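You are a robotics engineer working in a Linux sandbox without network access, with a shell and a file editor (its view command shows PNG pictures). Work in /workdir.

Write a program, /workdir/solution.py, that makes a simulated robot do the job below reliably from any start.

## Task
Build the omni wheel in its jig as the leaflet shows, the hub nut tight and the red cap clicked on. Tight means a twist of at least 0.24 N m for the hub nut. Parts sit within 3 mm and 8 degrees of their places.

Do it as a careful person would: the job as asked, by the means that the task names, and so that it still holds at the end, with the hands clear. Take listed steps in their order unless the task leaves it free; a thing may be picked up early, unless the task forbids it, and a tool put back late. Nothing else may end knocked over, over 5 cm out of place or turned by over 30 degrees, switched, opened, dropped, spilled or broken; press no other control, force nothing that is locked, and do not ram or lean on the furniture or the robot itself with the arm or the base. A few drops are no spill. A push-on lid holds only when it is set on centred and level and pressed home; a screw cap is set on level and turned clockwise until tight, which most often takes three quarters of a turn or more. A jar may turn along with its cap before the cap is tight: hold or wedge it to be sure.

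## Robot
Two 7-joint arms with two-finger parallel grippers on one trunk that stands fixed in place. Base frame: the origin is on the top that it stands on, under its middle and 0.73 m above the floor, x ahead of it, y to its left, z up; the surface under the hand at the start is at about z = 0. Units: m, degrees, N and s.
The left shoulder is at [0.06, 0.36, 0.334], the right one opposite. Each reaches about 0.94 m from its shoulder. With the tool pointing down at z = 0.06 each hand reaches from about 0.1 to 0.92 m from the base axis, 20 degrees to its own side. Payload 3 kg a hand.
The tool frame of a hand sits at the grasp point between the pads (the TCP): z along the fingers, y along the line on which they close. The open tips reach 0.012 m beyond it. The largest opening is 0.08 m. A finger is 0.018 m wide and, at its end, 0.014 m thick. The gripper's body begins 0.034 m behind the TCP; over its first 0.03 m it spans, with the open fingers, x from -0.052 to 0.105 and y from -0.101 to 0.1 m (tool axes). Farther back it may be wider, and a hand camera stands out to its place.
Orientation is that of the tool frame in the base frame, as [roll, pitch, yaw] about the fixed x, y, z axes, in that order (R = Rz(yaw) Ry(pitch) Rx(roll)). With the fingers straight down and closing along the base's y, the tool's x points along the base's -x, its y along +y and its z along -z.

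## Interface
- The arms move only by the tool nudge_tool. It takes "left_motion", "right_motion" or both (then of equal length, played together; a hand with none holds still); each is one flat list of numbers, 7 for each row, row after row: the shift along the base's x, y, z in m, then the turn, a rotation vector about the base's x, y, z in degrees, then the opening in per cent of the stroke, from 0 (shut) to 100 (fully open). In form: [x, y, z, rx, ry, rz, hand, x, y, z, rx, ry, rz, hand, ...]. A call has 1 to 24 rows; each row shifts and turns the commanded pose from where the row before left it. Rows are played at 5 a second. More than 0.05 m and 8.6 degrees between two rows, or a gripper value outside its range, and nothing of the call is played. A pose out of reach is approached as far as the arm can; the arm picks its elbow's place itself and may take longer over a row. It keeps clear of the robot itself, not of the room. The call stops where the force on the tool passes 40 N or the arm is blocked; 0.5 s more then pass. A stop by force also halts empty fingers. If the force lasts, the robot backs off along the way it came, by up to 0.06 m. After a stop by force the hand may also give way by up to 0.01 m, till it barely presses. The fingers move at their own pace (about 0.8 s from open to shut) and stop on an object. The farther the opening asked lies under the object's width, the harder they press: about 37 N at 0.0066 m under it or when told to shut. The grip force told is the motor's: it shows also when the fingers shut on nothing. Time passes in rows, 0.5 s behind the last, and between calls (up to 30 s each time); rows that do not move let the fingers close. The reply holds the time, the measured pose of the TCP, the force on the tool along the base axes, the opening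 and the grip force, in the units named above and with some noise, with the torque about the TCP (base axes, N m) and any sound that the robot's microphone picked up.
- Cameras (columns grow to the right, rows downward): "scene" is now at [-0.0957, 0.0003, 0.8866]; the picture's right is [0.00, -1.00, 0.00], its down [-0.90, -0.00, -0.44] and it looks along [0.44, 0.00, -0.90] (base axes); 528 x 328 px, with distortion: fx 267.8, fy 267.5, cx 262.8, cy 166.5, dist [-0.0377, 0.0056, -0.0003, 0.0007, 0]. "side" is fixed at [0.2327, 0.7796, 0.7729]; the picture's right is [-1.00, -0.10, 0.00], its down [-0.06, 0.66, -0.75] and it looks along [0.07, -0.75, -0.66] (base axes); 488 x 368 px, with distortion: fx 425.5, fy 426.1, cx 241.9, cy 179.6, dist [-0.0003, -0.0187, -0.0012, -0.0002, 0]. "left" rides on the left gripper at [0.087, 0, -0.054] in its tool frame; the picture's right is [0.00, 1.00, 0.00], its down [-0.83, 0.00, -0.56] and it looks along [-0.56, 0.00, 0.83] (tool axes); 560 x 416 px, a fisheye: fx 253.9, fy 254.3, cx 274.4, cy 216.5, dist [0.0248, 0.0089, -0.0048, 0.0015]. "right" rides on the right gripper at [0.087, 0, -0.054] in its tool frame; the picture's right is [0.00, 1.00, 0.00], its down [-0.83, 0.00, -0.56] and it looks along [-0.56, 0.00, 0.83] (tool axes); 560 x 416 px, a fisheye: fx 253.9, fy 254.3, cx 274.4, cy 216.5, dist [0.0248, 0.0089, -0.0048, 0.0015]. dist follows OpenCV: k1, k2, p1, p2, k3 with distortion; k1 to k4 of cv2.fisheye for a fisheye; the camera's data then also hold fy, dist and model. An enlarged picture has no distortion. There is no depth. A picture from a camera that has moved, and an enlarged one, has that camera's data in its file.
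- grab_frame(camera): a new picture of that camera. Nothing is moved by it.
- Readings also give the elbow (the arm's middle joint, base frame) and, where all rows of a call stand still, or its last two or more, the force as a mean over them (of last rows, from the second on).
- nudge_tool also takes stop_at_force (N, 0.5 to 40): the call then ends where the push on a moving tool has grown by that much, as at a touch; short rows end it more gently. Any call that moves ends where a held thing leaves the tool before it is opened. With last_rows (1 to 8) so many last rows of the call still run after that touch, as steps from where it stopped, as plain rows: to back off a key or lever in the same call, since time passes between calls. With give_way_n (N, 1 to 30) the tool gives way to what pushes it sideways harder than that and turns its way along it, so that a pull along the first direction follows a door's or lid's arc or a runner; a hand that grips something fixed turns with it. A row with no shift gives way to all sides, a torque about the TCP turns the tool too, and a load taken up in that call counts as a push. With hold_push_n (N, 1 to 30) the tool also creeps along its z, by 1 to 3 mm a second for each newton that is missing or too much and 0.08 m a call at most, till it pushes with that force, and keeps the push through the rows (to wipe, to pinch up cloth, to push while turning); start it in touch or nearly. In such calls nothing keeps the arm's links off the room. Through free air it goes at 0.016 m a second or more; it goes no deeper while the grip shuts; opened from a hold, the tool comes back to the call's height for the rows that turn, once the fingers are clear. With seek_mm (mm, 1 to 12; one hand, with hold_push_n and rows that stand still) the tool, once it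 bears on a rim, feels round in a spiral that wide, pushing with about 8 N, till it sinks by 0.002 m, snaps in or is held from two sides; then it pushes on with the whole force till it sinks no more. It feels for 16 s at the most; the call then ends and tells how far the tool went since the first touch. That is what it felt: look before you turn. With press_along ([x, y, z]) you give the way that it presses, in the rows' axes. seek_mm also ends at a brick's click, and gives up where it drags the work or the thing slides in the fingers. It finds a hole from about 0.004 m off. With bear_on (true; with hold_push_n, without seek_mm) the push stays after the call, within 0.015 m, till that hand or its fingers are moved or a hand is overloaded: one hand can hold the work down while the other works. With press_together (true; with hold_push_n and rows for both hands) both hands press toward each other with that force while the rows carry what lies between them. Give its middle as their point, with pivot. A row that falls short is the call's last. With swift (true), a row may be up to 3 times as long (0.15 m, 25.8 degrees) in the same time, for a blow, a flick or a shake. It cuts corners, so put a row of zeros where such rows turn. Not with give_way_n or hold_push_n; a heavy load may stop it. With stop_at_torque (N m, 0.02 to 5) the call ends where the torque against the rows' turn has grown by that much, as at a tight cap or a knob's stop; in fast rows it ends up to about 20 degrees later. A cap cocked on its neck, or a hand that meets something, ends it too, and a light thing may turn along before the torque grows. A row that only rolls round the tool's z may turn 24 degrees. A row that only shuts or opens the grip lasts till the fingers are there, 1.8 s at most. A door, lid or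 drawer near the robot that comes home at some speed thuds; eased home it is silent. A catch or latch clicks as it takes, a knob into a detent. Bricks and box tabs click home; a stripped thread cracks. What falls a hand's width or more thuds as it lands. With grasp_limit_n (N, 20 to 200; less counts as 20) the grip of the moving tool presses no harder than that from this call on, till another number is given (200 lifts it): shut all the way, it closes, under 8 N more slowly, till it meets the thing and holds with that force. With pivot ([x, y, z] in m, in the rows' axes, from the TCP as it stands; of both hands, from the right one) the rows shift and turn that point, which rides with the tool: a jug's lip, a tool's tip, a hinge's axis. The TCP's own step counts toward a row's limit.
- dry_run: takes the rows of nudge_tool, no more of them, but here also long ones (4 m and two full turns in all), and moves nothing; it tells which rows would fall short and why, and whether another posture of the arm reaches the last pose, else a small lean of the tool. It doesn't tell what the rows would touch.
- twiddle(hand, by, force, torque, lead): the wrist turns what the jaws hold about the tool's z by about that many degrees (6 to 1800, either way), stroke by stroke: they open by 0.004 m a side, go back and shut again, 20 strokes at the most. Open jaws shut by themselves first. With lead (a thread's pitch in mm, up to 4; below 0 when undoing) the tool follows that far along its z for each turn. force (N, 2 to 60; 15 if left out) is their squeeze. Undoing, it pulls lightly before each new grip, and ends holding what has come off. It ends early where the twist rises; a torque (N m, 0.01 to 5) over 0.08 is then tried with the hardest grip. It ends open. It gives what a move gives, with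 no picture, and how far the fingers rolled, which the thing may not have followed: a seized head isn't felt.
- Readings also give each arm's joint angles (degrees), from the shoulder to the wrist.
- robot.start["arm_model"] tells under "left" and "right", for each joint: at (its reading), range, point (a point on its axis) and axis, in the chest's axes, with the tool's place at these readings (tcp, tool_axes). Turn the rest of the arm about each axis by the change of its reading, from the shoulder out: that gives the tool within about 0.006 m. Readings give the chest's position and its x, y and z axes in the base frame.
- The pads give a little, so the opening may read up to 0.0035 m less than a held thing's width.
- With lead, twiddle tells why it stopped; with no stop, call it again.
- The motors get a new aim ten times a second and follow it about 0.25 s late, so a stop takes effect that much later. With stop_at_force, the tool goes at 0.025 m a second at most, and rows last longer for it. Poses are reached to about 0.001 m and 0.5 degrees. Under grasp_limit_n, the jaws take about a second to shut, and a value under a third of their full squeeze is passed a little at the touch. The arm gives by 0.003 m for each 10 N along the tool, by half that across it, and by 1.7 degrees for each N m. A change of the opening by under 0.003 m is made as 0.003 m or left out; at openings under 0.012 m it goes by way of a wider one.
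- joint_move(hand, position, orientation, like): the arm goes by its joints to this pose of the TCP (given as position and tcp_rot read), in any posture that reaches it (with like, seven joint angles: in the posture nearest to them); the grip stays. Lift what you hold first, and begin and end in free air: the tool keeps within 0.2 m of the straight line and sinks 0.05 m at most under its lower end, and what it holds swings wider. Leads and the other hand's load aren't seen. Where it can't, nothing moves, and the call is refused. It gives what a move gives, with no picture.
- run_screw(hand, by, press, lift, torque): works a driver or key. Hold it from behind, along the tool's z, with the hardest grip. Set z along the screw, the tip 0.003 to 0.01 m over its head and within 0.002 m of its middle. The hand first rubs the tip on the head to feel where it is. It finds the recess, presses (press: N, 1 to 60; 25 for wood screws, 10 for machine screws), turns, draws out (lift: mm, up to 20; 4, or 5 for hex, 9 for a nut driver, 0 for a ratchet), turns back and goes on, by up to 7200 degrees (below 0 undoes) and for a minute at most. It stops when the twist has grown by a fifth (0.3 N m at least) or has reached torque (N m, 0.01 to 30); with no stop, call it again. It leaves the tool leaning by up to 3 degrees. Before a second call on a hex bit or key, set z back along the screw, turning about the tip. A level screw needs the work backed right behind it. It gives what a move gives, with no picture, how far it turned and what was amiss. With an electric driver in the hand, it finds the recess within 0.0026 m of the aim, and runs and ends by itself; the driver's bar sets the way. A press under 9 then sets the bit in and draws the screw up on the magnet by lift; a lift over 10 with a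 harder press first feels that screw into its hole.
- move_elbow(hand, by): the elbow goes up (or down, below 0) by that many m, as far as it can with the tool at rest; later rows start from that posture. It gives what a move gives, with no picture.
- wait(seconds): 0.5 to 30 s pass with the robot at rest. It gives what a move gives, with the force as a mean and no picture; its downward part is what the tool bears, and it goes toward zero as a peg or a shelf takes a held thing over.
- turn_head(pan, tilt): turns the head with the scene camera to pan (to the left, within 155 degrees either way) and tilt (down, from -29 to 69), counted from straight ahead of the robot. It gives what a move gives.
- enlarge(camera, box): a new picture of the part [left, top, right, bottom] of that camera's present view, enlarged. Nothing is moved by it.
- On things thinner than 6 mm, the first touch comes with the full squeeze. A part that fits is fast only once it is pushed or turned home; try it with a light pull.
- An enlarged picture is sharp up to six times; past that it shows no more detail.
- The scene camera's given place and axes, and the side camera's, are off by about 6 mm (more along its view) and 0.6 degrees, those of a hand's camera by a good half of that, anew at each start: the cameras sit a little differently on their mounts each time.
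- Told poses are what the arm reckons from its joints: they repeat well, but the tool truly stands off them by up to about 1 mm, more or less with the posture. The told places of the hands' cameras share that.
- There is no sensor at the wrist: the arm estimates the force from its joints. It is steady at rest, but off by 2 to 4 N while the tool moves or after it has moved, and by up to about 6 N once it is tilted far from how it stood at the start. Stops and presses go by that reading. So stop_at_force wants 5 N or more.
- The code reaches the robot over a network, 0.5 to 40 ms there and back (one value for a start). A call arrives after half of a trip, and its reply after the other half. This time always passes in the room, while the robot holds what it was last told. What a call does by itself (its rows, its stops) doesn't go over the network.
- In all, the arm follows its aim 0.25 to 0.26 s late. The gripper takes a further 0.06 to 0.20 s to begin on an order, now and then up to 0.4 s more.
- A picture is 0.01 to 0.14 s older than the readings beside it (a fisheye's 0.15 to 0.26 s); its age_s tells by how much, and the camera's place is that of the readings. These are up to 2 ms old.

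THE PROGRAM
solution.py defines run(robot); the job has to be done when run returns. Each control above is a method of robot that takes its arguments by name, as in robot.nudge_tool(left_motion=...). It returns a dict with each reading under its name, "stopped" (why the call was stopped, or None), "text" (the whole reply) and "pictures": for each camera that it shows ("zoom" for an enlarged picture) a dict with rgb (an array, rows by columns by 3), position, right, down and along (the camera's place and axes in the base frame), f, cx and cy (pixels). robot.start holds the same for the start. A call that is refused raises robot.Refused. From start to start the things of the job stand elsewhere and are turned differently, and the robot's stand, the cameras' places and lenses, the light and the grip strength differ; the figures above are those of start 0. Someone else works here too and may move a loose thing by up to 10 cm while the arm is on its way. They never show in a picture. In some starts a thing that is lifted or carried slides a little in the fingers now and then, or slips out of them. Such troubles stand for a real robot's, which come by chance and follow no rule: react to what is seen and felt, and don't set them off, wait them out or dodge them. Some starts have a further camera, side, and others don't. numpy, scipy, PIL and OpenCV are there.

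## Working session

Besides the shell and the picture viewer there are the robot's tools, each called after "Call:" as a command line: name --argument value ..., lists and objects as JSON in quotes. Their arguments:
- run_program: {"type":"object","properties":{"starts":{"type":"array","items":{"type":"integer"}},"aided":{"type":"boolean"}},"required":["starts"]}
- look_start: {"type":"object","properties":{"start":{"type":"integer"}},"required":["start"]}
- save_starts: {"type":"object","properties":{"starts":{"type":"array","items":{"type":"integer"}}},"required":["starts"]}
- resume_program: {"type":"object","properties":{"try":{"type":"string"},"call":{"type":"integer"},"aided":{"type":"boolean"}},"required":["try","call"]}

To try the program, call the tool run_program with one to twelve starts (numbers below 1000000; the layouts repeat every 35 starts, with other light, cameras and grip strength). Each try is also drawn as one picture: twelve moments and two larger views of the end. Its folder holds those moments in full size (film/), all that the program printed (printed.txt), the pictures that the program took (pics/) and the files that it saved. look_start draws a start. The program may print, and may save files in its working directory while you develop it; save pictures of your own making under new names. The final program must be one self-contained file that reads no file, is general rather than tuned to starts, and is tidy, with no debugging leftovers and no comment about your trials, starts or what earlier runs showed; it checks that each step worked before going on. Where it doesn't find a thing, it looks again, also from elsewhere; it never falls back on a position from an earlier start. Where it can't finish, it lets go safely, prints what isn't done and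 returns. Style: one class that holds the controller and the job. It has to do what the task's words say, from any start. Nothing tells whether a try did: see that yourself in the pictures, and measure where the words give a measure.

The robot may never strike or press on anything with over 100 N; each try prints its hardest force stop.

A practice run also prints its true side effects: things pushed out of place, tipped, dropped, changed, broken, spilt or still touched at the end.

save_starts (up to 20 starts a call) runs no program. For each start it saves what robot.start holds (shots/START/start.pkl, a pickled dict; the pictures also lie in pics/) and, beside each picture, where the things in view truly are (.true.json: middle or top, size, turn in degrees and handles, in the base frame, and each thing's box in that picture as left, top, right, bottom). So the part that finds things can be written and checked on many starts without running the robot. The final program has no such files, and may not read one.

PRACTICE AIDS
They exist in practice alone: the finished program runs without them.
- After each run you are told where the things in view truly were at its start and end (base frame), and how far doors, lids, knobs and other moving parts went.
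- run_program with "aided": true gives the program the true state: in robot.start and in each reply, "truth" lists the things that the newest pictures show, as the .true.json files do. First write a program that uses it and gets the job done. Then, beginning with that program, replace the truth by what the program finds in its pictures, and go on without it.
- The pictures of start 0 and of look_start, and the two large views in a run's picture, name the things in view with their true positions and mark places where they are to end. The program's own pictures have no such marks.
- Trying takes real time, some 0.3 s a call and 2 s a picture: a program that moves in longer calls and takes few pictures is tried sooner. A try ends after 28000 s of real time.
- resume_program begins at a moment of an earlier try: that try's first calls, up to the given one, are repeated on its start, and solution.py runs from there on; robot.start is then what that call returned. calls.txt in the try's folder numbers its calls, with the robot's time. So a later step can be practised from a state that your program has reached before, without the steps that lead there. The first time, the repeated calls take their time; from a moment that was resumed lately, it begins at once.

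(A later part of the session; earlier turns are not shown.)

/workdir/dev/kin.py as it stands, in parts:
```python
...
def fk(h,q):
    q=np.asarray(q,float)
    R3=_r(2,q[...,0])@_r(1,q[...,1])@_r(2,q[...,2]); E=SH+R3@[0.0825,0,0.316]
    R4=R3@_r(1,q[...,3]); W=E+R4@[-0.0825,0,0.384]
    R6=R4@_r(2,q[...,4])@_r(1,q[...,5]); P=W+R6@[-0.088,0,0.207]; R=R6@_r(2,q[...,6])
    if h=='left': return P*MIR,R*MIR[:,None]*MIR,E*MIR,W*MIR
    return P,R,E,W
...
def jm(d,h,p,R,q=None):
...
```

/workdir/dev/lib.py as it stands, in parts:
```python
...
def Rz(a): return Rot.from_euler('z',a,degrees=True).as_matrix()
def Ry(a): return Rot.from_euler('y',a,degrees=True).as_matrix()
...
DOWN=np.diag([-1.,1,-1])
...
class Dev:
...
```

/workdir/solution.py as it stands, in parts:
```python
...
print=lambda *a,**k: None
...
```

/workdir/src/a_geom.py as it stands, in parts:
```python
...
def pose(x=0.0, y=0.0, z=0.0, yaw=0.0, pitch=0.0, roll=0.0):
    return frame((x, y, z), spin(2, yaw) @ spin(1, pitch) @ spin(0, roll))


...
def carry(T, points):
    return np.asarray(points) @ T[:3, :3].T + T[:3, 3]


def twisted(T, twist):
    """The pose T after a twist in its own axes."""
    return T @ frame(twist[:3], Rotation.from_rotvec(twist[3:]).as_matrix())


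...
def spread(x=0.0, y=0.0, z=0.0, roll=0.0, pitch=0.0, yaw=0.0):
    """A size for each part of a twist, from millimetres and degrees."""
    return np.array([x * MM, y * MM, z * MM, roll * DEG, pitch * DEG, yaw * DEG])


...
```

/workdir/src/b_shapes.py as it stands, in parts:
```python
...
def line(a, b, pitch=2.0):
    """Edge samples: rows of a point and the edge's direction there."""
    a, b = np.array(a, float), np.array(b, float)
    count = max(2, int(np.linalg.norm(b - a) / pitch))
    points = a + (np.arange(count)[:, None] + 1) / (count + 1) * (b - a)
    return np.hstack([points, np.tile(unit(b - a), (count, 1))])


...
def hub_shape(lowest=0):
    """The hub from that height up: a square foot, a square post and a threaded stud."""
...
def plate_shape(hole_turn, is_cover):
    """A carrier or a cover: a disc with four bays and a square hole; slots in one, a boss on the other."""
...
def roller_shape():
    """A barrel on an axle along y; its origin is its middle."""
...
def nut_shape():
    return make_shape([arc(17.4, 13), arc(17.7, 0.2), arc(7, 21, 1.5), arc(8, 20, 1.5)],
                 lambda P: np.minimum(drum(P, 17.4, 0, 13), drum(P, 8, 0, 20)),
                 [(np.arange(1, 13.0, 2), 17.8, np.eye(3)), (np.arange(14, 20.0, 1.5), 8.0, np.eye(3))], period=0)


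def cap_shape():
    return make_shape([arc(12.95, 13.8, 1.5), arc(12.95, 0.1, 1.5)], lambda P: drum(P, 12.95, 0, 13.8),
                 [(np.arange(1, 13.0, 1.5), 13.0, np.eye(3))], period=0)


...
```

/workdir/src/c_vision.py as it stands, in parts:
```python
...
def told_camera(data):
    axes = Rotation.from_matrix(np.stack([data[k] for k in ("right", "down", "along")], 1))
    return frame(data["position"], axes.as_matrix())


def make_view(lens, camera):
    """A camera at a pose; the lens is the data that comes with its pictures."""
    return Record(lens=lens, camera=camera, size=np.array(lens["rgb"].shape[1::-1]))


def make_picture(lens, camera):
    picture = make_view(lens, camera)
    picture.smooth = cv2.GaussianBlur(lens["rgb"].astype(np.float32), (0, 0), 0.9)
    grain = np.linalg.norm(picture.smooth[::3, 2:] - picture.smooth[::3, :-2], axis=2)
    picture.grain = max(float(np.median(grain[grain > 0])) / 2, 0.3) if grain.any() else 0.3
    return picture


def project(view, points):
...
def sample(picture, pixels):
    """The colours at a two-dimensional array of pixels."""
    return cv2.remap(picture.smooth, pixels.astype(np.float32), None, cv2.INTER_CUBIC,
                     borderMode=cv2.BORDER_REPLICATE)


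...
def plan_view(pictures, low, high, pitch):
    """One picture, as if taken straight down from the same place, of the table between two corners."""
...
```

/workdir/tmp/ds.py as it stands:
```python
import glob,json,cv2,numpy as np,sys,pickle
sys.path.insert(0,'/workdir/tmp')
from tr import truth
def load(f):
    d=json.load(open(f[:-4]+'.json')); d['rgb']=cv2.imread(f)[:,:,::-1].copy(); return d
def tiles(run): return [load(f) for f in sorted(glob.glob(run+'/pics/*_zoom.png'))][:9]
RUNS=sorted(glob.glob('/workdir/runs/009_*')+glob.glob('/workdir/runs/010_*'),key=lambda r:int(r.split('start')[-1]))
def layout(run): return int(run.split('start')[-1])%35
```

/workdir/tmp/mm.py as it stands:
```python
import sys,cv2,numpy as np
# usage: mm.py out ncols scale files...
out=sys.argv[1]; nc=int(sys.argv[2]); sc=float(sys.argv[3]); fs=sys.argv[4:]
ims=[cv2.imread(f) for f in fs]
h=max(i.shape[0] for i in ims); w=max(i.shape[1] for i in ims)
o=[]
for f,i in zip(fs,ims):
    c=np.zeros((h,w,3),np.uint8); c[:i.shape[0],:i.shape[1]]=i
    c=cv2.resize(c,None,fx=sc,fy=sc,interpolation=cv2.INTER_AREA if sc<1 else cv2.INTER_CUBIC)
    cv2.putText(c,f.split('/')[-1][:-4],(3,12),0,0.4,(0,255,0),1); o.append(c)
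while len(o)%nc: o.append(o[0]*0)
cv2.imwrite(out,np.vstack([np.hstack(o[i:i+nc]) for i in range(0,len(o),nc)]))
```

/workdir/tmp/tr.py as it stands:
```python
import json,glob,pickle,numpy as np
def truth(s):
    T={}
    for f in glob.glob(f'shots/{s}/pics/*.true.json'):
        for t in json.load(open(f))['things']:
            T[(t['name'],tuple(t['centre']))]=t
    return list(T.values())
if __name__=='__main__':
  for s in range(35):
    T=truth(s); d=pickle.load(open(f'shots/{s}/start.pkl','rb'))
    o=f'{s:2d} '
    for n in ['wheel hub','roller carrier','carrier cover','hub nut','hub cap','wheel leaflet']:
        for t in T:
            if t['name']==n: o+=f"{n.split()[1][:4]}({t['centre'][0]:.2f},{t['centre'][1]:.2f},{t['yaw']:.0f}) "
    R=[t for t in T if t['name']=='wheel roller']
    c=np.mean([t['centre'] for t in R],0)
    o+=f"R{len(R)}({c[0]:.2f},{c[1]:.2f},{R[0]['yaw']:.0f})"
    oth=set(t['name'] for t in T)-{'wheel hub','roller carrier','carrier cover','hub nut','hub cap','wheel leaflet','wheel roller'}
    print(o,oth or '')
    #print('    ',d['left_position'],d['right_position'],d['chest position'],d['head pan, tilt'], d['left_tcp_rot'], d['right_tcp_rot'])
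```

View /workdir/tmp/a.png

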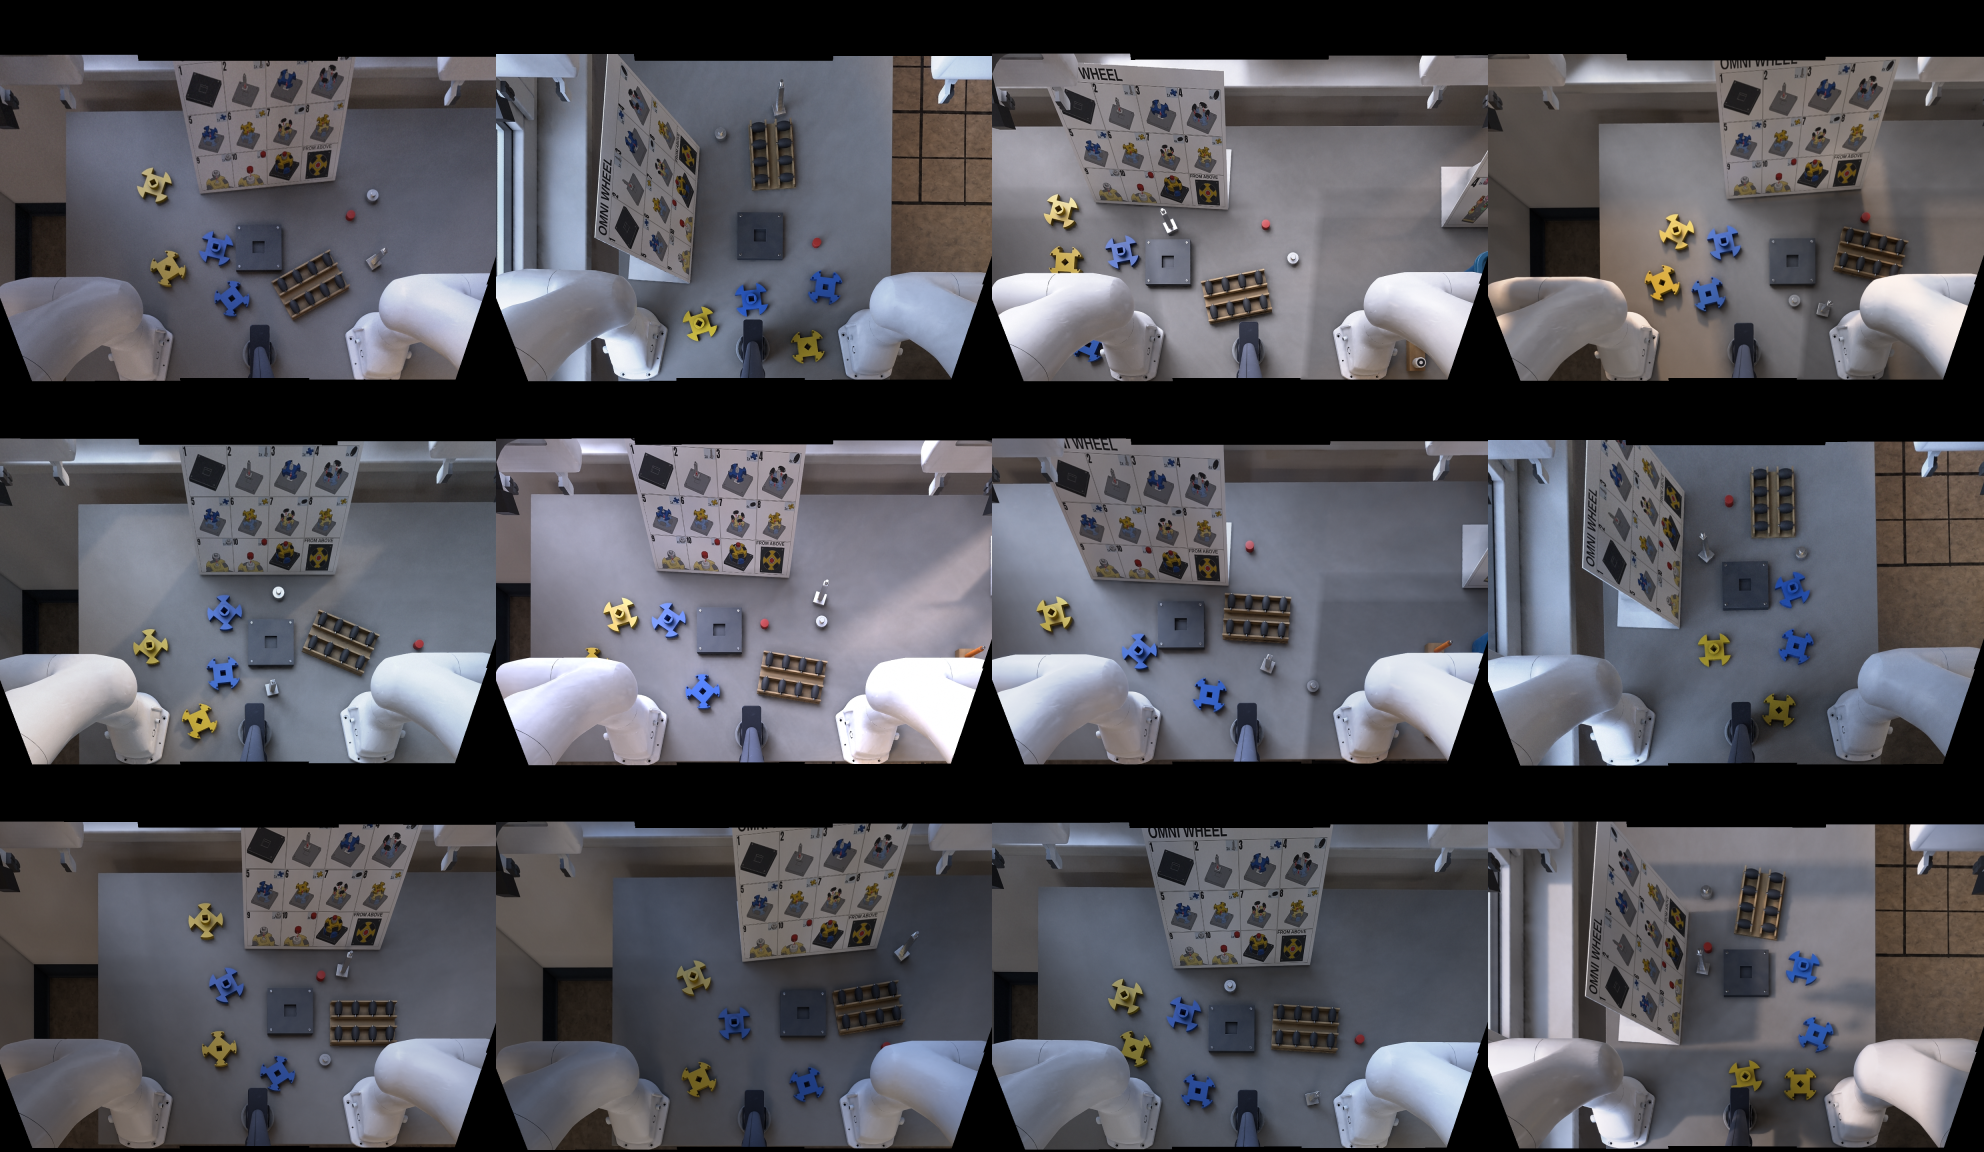

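```bash
cd /workdir && cat > tmp/h2.py <<'E'
exec(open('tmp/ds.py').read())
for f in 'a_geom b_shapes c_vision'.split(): exec(open(f'src/{f}.py').read())
SH={'wheel hub':[hub_shape()],'roller carrier':[plate_shape(0,False),plate_shape(45,False)],'carrier cover':[plate_shape(0,True),plate_shape(45,True)],'wheel roller':[roller_shape()],'hub nut':[nut_shape()],'hub cap':[cap_shape()]}
out=[]
for r in [RUNS[i] for i in (1,2,10,11)]:
    D=tiles(r); P=[make_picture(d,told_camera(d)) for d in D]; V=plan_view(P,(-.1,-.75),(1.1,.8),.001)
    T=truth(layout(r)); obs=[]
    for t in T:
        if t['name'] in SH and t['name']!='wheel hub':
            p=pose(*t['centre'][:2],.02 if 'wheel roller'==t['name'] else 0,t['yaw'])
            c=[fit(V,s,p@pose(yaw=y),spread(20,20,0,0,0,2),spread(20,20,0,0,0,2)) for s in SH[t['name']] for y in (0,45)]; b=max(c,key=lambda f:f.score)
            if b.score>.55: obs.append((p[:3,3]+[0,0,.012*(p[2,3]==0)],project(V,b.pose[:3,3]+[0,0,.012*(p[2,3]==0)])))
            #print(t['name'],[round(f.score,2) for f in c],((b.pose-p)[:2,3]*1e3).round(1))
    X=np.array([o[0] for o in obs]); U=np.array([o[1] for o in obs])
    res=least_squares(lambda x:np.r_[(project(make_view(V.lens,twisted(V.camera,x)),X)-U).ravel()/.5,x/spread(5,5,8,.5,.5,.5)],np.zeros(6),x_scale=1e-3,loss='soft_l1'); print(len(obs),(res.x/spread(1,1,1,1,1,1)).round(2),np.abs(res.fun[:-6]).mean())
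    V.camera=twisted(V.camera,res.x)
    L=[t for t in T if t['name']=='wheel leaflet'][0]; Lp=pose(*L['centre'][:2],0,L['yaw'])
    R=[t for t in T if t['name']=='wheel roller']; Rp=pose(*np.mean([t['centre'][:2] for t in R],0),0,R[0]['yaw'])
    out.append((V,Lp,Rp))
pickle.dump([(V.lens,V.camera,a,b) for V,a,b in out],open('tmp/v.pkl','wb'))
E
python3 tmp/h2.py; cat > tmp/h3.py <<'E'
exec(open('tmp/ds.py').read())
for f in 'a_geom b_shapes c_vision'.split(): exec(open(f'src/{f}.py').read())
O=pickle.load(open('tmp/v.pkl','rb')); lean=float(sys.argv[1]); ims=[]; r2=[]
for lens,cam,Lp,Rp in O:
    V=make_picture(lens,cam); u,v=np.meshgrid(np.arange(-240,240.),np.arange(330,-20.,-1))
    P=np.stack([u,-96.5+v*np.sin(lean*DEG),v*np.cos(lean*DEG)],-1)*MM
    im=sample(V,project(V,carry(Lp,P)))[:,:,::-1]*1.4; im=np.clip(im,0,255).astype(np.uint8).copy()
    for x in(-210,0,210): cv2.line(im,(x+240,0),(x+240,350),(0,255,0),1)
    for y in(0,100,200,297): cv2.line(im,(0,330-y),(20,330-y),(0,255,0),1)
    ims.append(cv2.resize(im,None,fx=2,fy=2))
    u,v=np.meshgrid(np.arange(-120,120.,.25),np.arange(80,-80.,-.25)); im=np.clip(sample(V,project(V,carry(Rp,np.stack([u,v,22.5+0*u],-1)*MM)))[:,:,::-1]*1.4,0,255).astype(np.uint8).copy()
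    for x in(-100,100): cv2.line(im,((x+120)*4,0),((x+120)*4,640),(0,255,0),1)
    for y in(-63,-58,-18,-13,13,18,58,63): cv2.line(im,(0,(80-y)*4),(100,(80-y)*4),(0,255,0),1)
    r2.append(im)
cv2.imwrite('tmp/a.png',np.vstack([np.hstack(ims[:2]),np.hstack(ims[2:])])); cv2.imwrite('tmp/b.png',np.vstack([np.hstack(r2[:2]),np.hstack(r2[2:])]))
E
python3 tmp/h3.py 27
```

```text
14 [ 1.66 -1.44  1.05 -0.03 -0.37 -0.37] 0.42900886587827863
13 [-4.94 -2.72 -7.11 -0.03  0.36  0.21] 0.8410291140742634
14 [ 2.79 -0.14 10.15 -0.16  0.1  -0.24] 0.48994035156606025
13 [-3.38  5.12 -7.87 -0.48 -0.13  0.17] 1.9697127845140368
```

View /workdir/tmp/a.png

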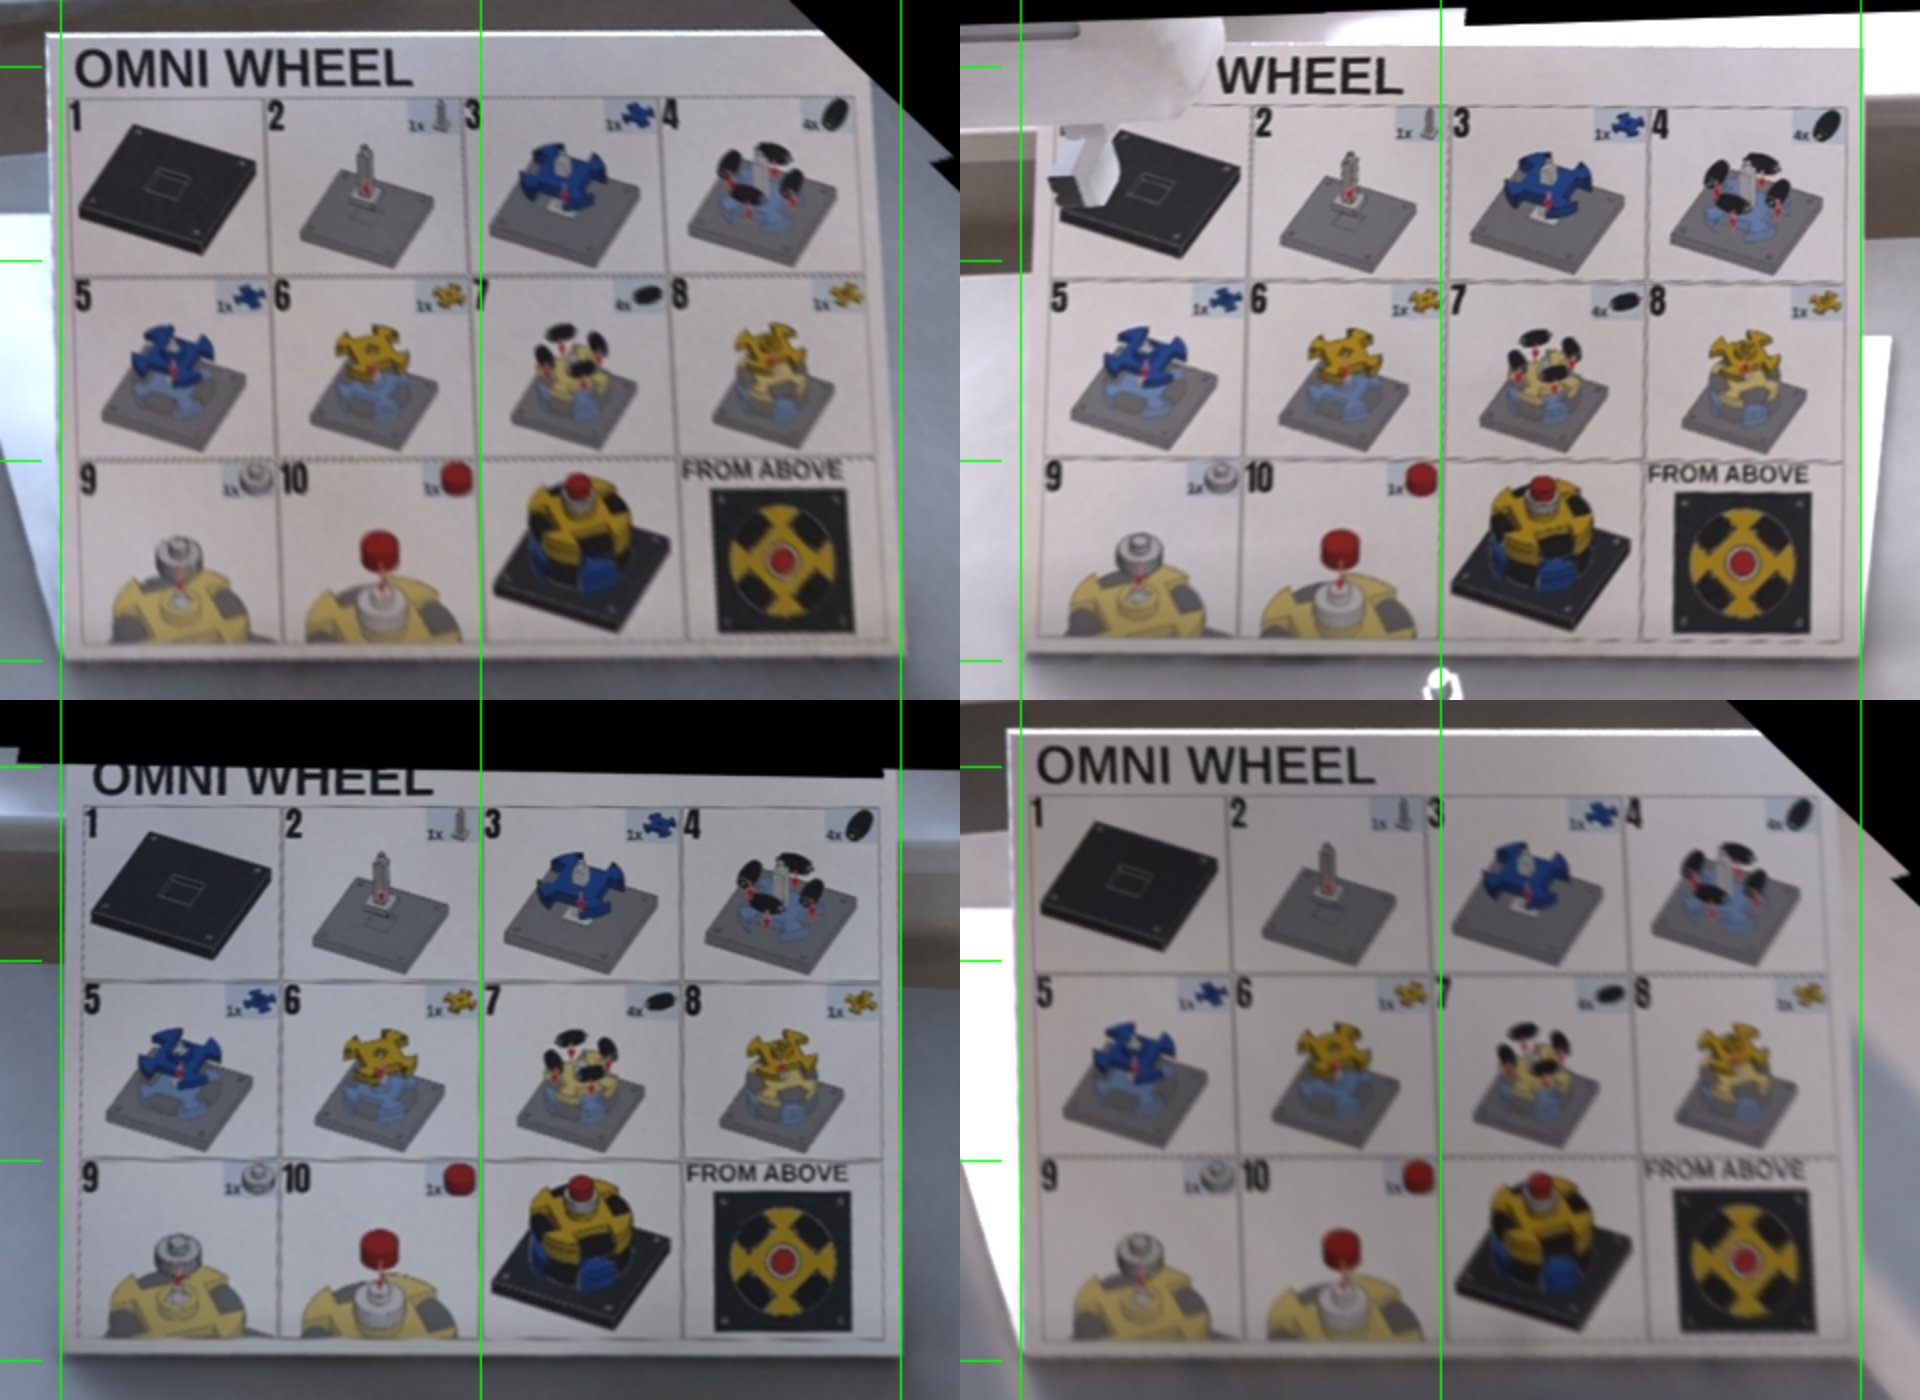

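View /workdir/tmp/b.png

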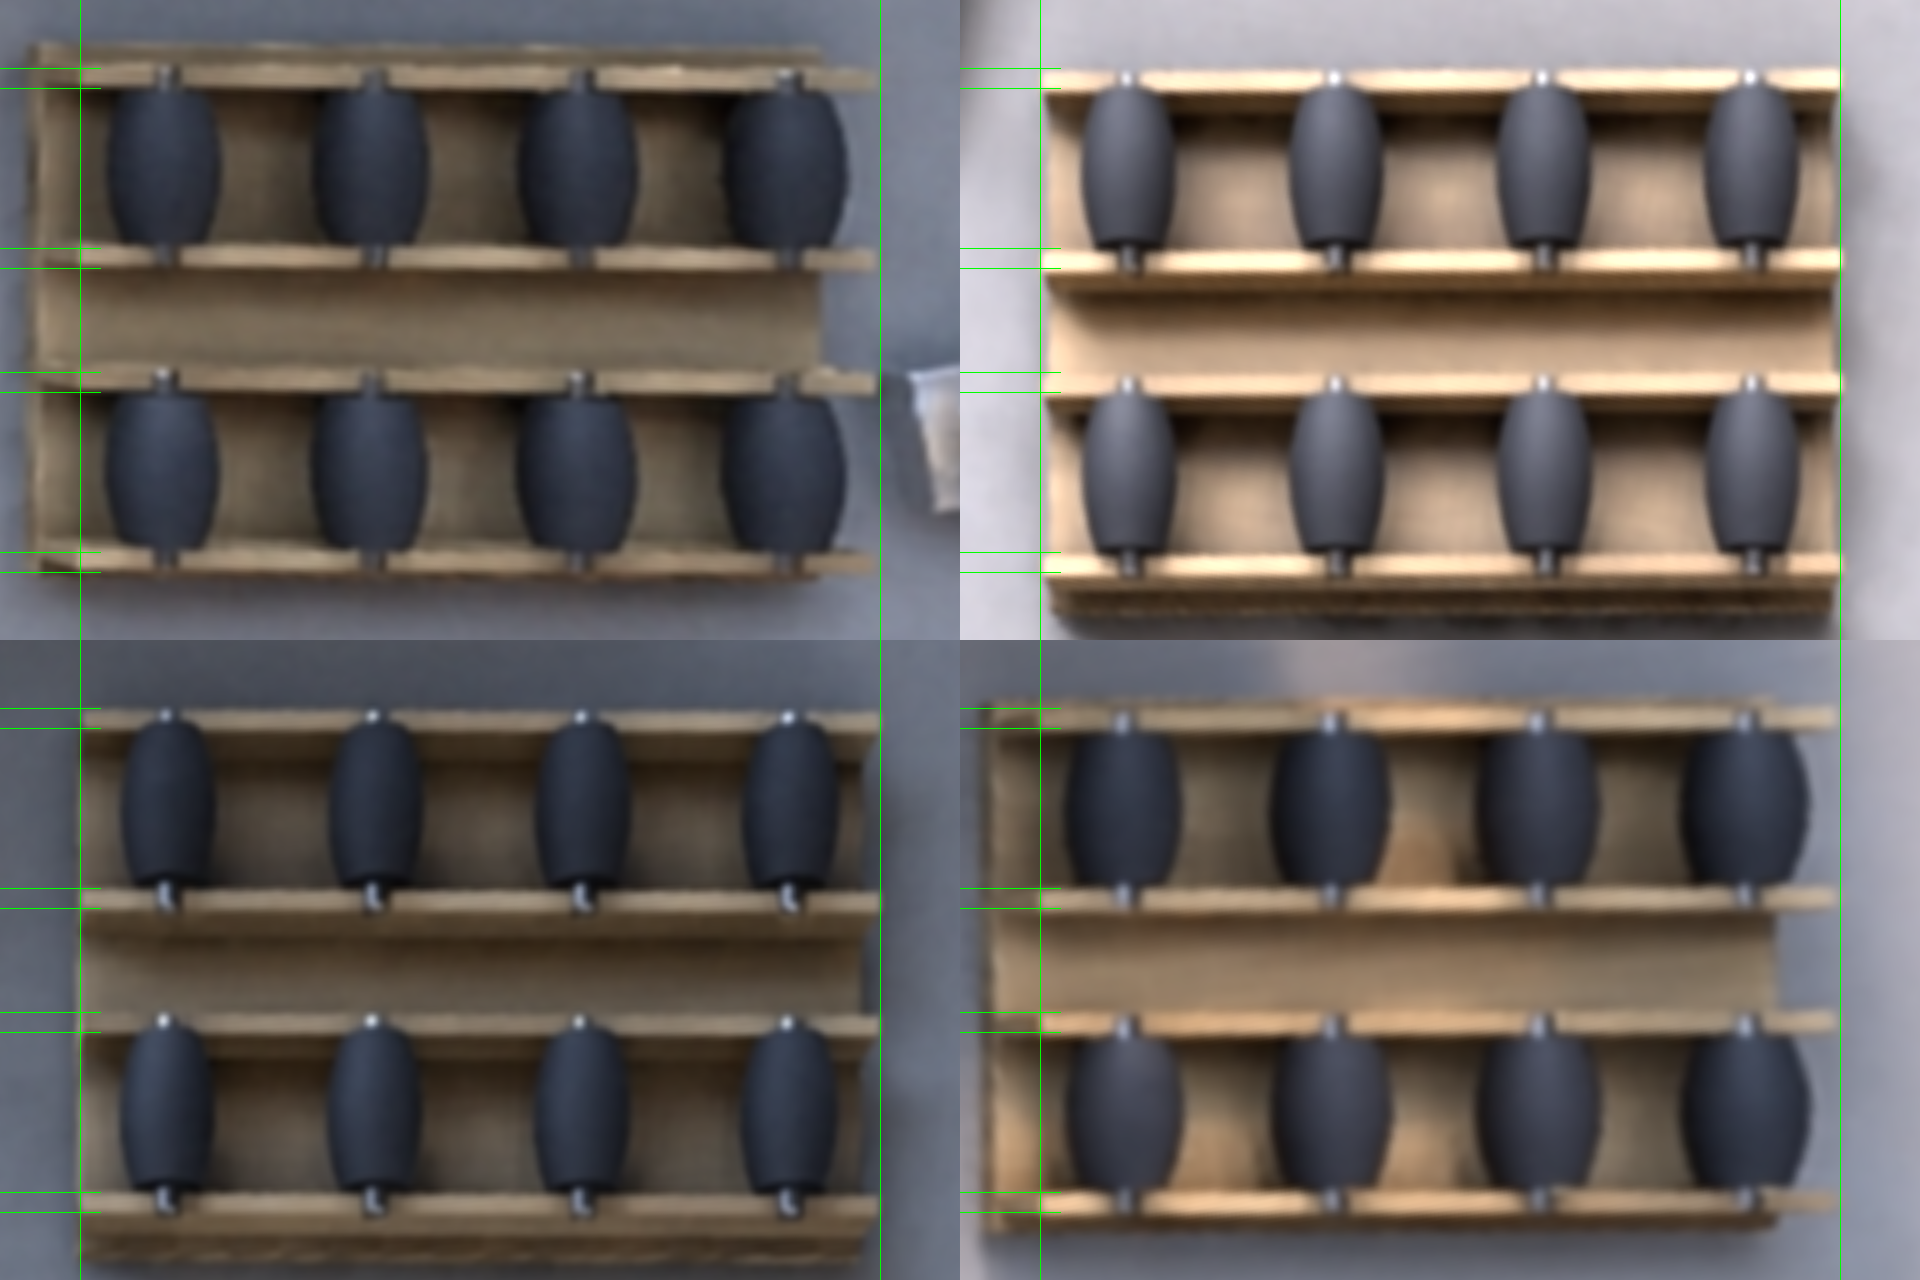

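```bash
cd /workdir && ls runs/007_start0/pics | tr '\n' ' '; python3 tmp/mm.py tmp/a.png 3 1.15 $(ls runs/007_start0/pics/00[1-9]_right.png | head -1) shots/0/pics/000_side.png shots/2/pics/000_side.png shots/12/pics/000_side.png shots/14/pics/000_side.png shots/22/pics/000_side.png; grep -n -A8 "^0.16" runs/007_start0/printed.txt | cut -c1-600
```

```text
000_left.json 000_left.png 000_right.json 000_right.png 000_scene.json 000_scene.png 000_side.json 000_side.png 005_right.json 005_right.png 041_zoom.json 041_zoom.png 045_right.json 045_right.png 046_zoom.json 046_zoom.png 051_zoom.json 051_zoom.png 059_zoom.json 059_zoom.png 20:0.16 every row is in reach
21-0.14 every row is in reach
22-0.12 right hand would fall short: row 2 (row 2: the arm would meet the robot's body; short by 0.018 m and 0.0 degrees; no clear posture reaches the last pose from here; it does with the tool turned by [0.0, 15.0, 0.0] degrees about the base axes)
23-0.1 right hand would fall short: row 2 (row 2: the arm would meet the robot's body; short by 0.037 m and 0.0 degrees; no clear posture reaches the last pose from here)
24-0.08 right hand would fall short: row 2 (row 2: the arm would meet the robot's body; short by 0.057 m and 0.0 degrees; no clear posture reaches the last pose from here)
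25-0.06 right hand would fall short: row 2 (row 2: the arm would meet the robot's body; short by 0.077 m and 0.0 degrees; no clear posture reaches the last pose from here)
26-right go [ 0.237 -0.117  0.08 ] err [-0.7 -0.5  0.1] 0.41 F [0.1, -1.2, -0.2] q [41.5, -2.5, 13.8, 173.4, 4.3, 8.6, -67.8] t 30.9
27-   roller ([237.06, -115.91, 19.78], [0.0, 0.0, -61.41]) 0.64
28-right go [ 0.2371 -0.1159  0.0473] err [-0.1  0.2 -0.2] 0.22 F [-0.5, -0.5, 0.9] q [47.6, 7.7, 1.6, 170.8, -17.5, 1.5, -52.0] t 32.8
```

View /workdir/tmp/a.png

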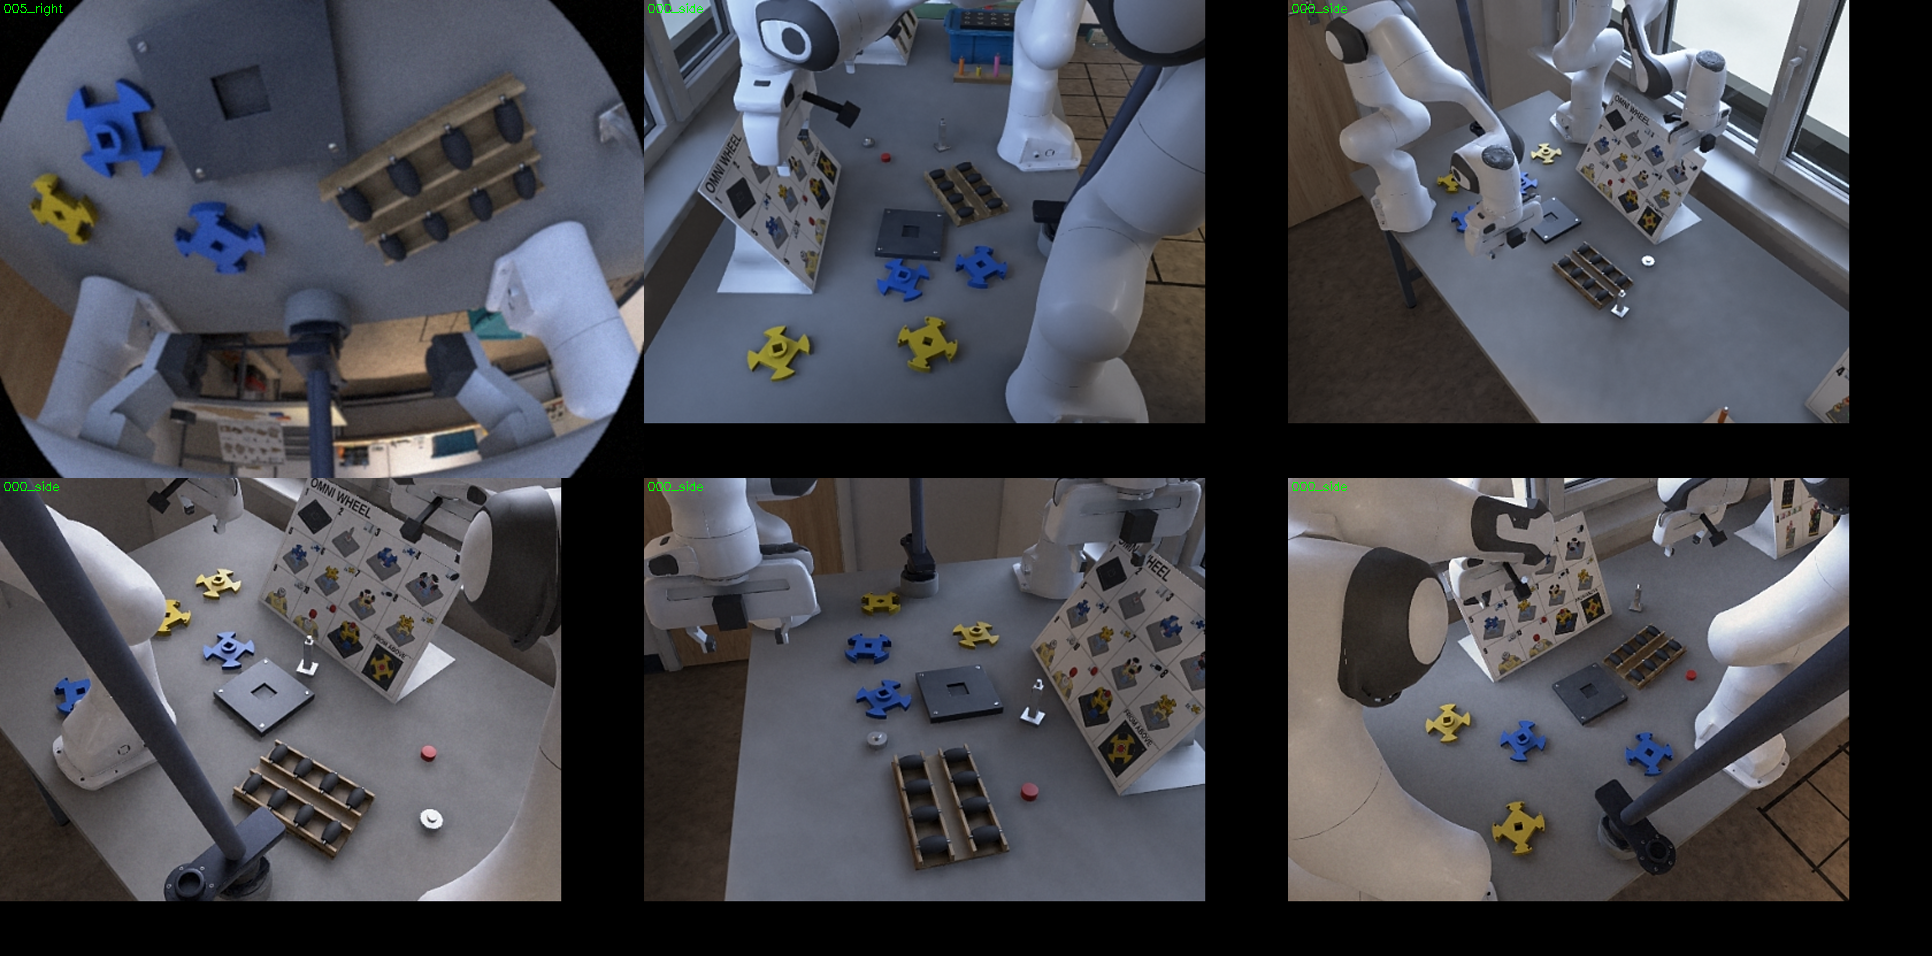

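```bash
cd /workdir && cat > /tmp/t.py <<'E'
exec(open('tmp/ds.py').read())
for f in 'a_geom b_shapes c_vision'.split(): exec(open(f'src/{f}.py').read())
A=load('runs/009_start12/pics/014_zoom.png'); B=load('shots/12/pics/000_side.png'); C=load('shots/22/pics/000_side.png')
V=[make_view(d,told_camera(d)) for d in (A,B,C)]
def tri(*obs):
    r=least_squares(lambda p:np.concatenate([project(v,p)-np.array(u) for v,u in zip(V,obs) if u]),[0,0,.1]); print(r.x.round(3),r.fun.round(1))
k=1.15
tri((309,121),(277/k,(818-478)/k),((1603-1288)/k,(785-478)/k))
tri((309,200),(235/k,(853-478)/k),((1630-1288)/k,(810-478)/k))
tri(None,(188/k,(880-478)/k),((1659-1288)/k,(848-478)/k))
for z in (0,.05,.1,.14): print(z,[least_squares(lambda p:project(V[0],np.r_[p,z])-u,[0,0]).x.round(3).tolist() for u in [(251,220),(367,220),(278,125),(341,125)]])
A=load('runs/009_start12/pics/013_zoom.png'); v=make_view(A,told_camera(A))
print([least_squares(lambda p:project(v,np.r_[p,0.01])-u,[0,0]).x.round(3).tolist() for u in [(440,83),(480,100),(518,160),(465,320),(315,310)]])
E
python3 /tmp/t.py
cat > dev/e6.py <<'E'
def run(robot):
    d=Dev(robot)
    for h in ('left','right'):
        q=np.array([0,-45,0,145,0,80,0.]); P,R,_,_=fk(h,q); jm(d,h,P,R,q)
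    log=[]
    def ok(h,p,yaw):
        p0,R0=d.pose(h); R=Rz(yaw)@DOWN; w=Rot.from_matrix(R@R0.T).as_rotvec(degrees=True)
        t=robot.dry_run(**{h+'_motion':[float(x) for x in [*(np.array(p)-p0),*w,70]]})['text']; log.append((h,p,yaw,t))
        return 'no clear posture' not in t and 'no posture' not in t
    def edge(h,a,b,yaw,z):
        a,b=np.array(a,float),np.array(b,float)
        if not ok(h,[*a,z],yaw): return None
        for i in range(6):
            m=(a+b)/2
            if ok(h,[*m,z],yaw): a=m
            else: b=m
        return a.round(3).tolist()
    for z in (.02,.08,.14):
        print('mast z',z,[(yaw,edge('right',(.22,0),(0,0),yaw,z)) for yaw in (0,90,180)])
    print('mast side',[(yaw,edge('right',(0.0,-.19),(0,0),yaw,.02)) for yaw in (0,90,-90)])
    for an in (0,45,90,-90):
        u=np.array([np.cos(an*np.pi/180),np.sin(an*np.pi/180)]); c=np.array([.06,-.36])
        print('own base',an,[(yaw,edge('right',c+.24*u,c+.05*u,an+yaw,.02)) for yaw in (0,90,180)])
    for an in (0,45):
        u=np.array([np.cos(an*np.pi/180),np.sin(an*np.pi/180)]); c=np.array([.06,-.36])
        print('other base',an,[(yaw,edge('left',c+.24*u,c+.05*u,an+yaw,.02)) for yaw in (0,90,180)])
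    pickle.dump(log,open('log.pkl','wb'))
E
cat dev/lib.py dev/kin.py dev/e6.py > solution.py
```

```text
[ 0.07  -0.001  0.11 ] [-0.5 -0.6 -1.4  1.6  0.5 -1.6]
[ 0.004 -0.002  0.111] [ 0.7  3.9  5.3 -3.5 -4.4  0. ]
[-0.084  0.     0.14 ] [-1.2  0.8 -1.  -1.6]
0 [[0.005, 0.05], [0.005, -0.054], [0.089, 0.027], [0.089, -0.032]]
0.05 [[-0.001, 0.047], [-0.001, -0.051], [0.078, 0.026], [0.078, -0.03]]
0.1 [[-0.007, 0.044], [-0.007, -0.048], [0.068, 0.024], [0.068, -0.028]]
0.14 [[-0.011, 0.042], [-0.011, -0.045], [0.06, 0.023], [0.06, -0.027]]
[[0.124, 0.346], [0.107, 0.304], [0.051, 0.26], [-0.086, 0.288], [-0.078, 0.421]]
```

Call:
run_program --starts '[0]'

```text
start 0: the program ran to its end; ended at 6 s after 200 calls; force stops 0; side effects: none; picture: runs/011_start0/film.png
truly, at the start (base frame, m): wheel hub middle [0.284, -0.353, 0.046], turned -147.0 degrees; roller carrier middle [0.174, 0.083, 0.008], turned -142.0 degrees; wheel roller middle [0.145, -0.107, 0.02], turned -61.0 degrees; wheel roller middle [0.17, -0.153, 0.02], turned -61.0 degrees; wheel roller middle [0.195, -0.199, 0.02], turned -61.0 degrees; wheel roller middle [0.22, -0.244, 0.02], turned -61.0 degrees; carrier cover middle [0.331, 0.131, 0.01], turned -104.0 degrees; roller carrier middle [0.269, 0.277, 0.008], turned -58.0 degrees; wheel roller middle [0.212, -0.071, 0.02], turned -61.0 degrees; wheel roller middle [0.237, -0.117, 0.02], turned -61.0 degrees; wheel roller middle [0.262, -0.162, 0.02], turned -61.0 degrees; wheel roller middle [0.287, -0.208, 0.02], turned -61.0 degrees; carrier cover middle [0.529, 0.32, 0.01], turned -109.0 degrees; hub nut middle [0.489, -0.351, 0.011], turned -76.0 degrees; hub cap middle [0.43, -0.284, 0.007], turned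 52.0 degrees; wheel leaflet middle [0.618, -0.02, 0.133], turned -85.0 degrees
truly, at the end (base frame, m): wheel hub middle [0.284, -0.353, 0.046], turned -147.0 degrees; roller carrier middle [0.174, 0.083, 0.008], turned -142.0 degrees; wheel roller middle [0.145, -0.107, 0.02], turned -61.0 degrees; wheel roller middle [0.17, -0.153, 0.02], turned -61.0 degrees; wheel roller middle [0.195, -0.199, 0.02], turned -61.0 degrees; wheel roller middle [0.22, -0.244, 0.02], turned -61.0 degrees; carrier cover middle [0.331, 0.131, 0.01], turned -104.0 degrees; roller carrier middle [0.269, 0.277, 0.008], turned -58.0 degrees; wheel roller middle [0.212, -0.071, 0.02], turned -61.0 degrees; wheel roller middle [0.237, -0.117, 0.02], turned -61.0 degrees; wheel roller middle [0.262, -0.162, 0.02], turned -61.0 degrees; wheel roller middle [0.287, -0.208, 0.02], turned -61.0 degrees; carrier cover middle [0.529, 0.32, 0.01], turned -109.0 degrees; hub nut middle [0.489, -0.351, 0.011], turned -76.0 degrees; hub cap middle [0.43, -0.284, 0.007], turned 52.0 degrees
left jm [0.375 0.36  0.423] err [-0.2 -0.3 -0.5] 0.2 q [  0. -45.   0. 145.   0.  80.   0.] dq [ 0.2 -0.1 -0.1  0.2 -0.1 -0.2  0.1] dt 1.6 None
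right jm [ 0.375 -0.36   0.423] err [0.2 0.3 0.3] 0.32 q [  0. -45.   0. 145.   0.  80.   0.] dq [ 0.1  0.1 -0.2 -0.1  0.2  0.  -0.2] dt 1.6 None
mast z 0.02 [(0, [0.144, 0.0]), (90, [0.138, 0.0]), (180, [0.086, 0.0])]
mast z 0.08 [(0, [0.12, 0.0]), (90, [0.117, 0.0]), (180, [0.069, 0.0])]
mast z 0.14 [(0, [0.107, 0.0]), (90, [0.103, 0.0]), (180, [0.052, 0.0])]
mast side [(0, None), (90, None), (-90, [0.0, -0.143])]
own base 0 [(0, [0.273, -0.36]), (90, [0.267, -0.36]), (180, [0.217, -0.36])]
own base 45 [(0, [0.213, -0.207]), (90, [0.209, -0.211]), (180, [0.173, -0.247])]
own base 90 [(0, [0.06, -0.147]), (90, [0.06, -0.153]), (180, [0.06, -0.203])]
own base -90 [(0, [0.06, -0.561]), (90, [0.06, -0.555]), (180, [0.06, -0.502])]
other base 0 [(0, [0.273, -0.36]), (90, [0.264, -0.36]), (180, [0.214, -0.36])]
other base 45 [(0, [0.211, -0.209]), (90, [0.207, -0.213]), (180, [0.171, -0.249])]
```

```bash
cd /workdir && cat > dev/e6.py <<'E'
def run(robot):
    d=Dev(robot)
    for h in ('left','right'):
        q=np.array([0,-45,0,145,0,80,0.]); P,R,_,_=fk(h,q); jm(d,h,P,R,q)
    log=[]
    def ok(h,p,R):
        p0,R0=d.pose(h); w=Rot.from_matrix(R@R0.T).as_rotvec(degrees=True)
        t=robot.dry_run(**{h+'_motion':[float(x) for x in [*(np.array(p)-p0),*w,70]]})['text']; log.append((h,p,R,t))
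        return 'no clear posture' not in t and 'no posture' not in t
    def edge(h,an,yaw,z,tilt=0,a=.235,b=.075):
        u=np.array([np.cos(an*np.pi/180),np.sin(an*np.pi/180)]); c=np.array([.06,-.36]); R=Rz(an+yaw)@DOWN@Ry(tilt)
        if not ok(h,[*(c+a*u),z],R): return None
        for i in range(6):
            m=(a+b)/2
            if ok(h,[*(c+m*u),z],R): a=m
            else: b=m
        return round(a*1e3)
    for z in (.015,.045,.075,.105,.135):
        print('long',z,[(an,edge('right',an,90,z,0,.25,.13) or edge('right',an,-90,z,0,.25,.13)) for an in (-120,-90,-60,-30,0,30,60,90,120)])
    for z in (.015,.045,.075,.105):
        print('box',z,[(an,edge('right',an,180,z,0,.2,.08)) for an in (-105,-60,0,60,90)])
    for z in (.02,.07):
        print('tilt',z,[(an,t,edge('right',an,180,z,t,.18,.06)) for an in (-60,0,60) for t in (15,25,-15)])
        print('tiltcam',z,[(an,t,edge('right',an,0,z,t,.22,.08)) for an in (0,60) for t in (-30,-45,45)])
    print('yaw',[(y,edge('right',0,y,.03,0,.24,.12)) for y in (100,115,130,145,160,170)])
    pickle.dump(log,open('log.pkl','wb'))
E
cat dev/lib.py dev/kin.py dev/e6.py > solution.py
```

```text
(no output)
```

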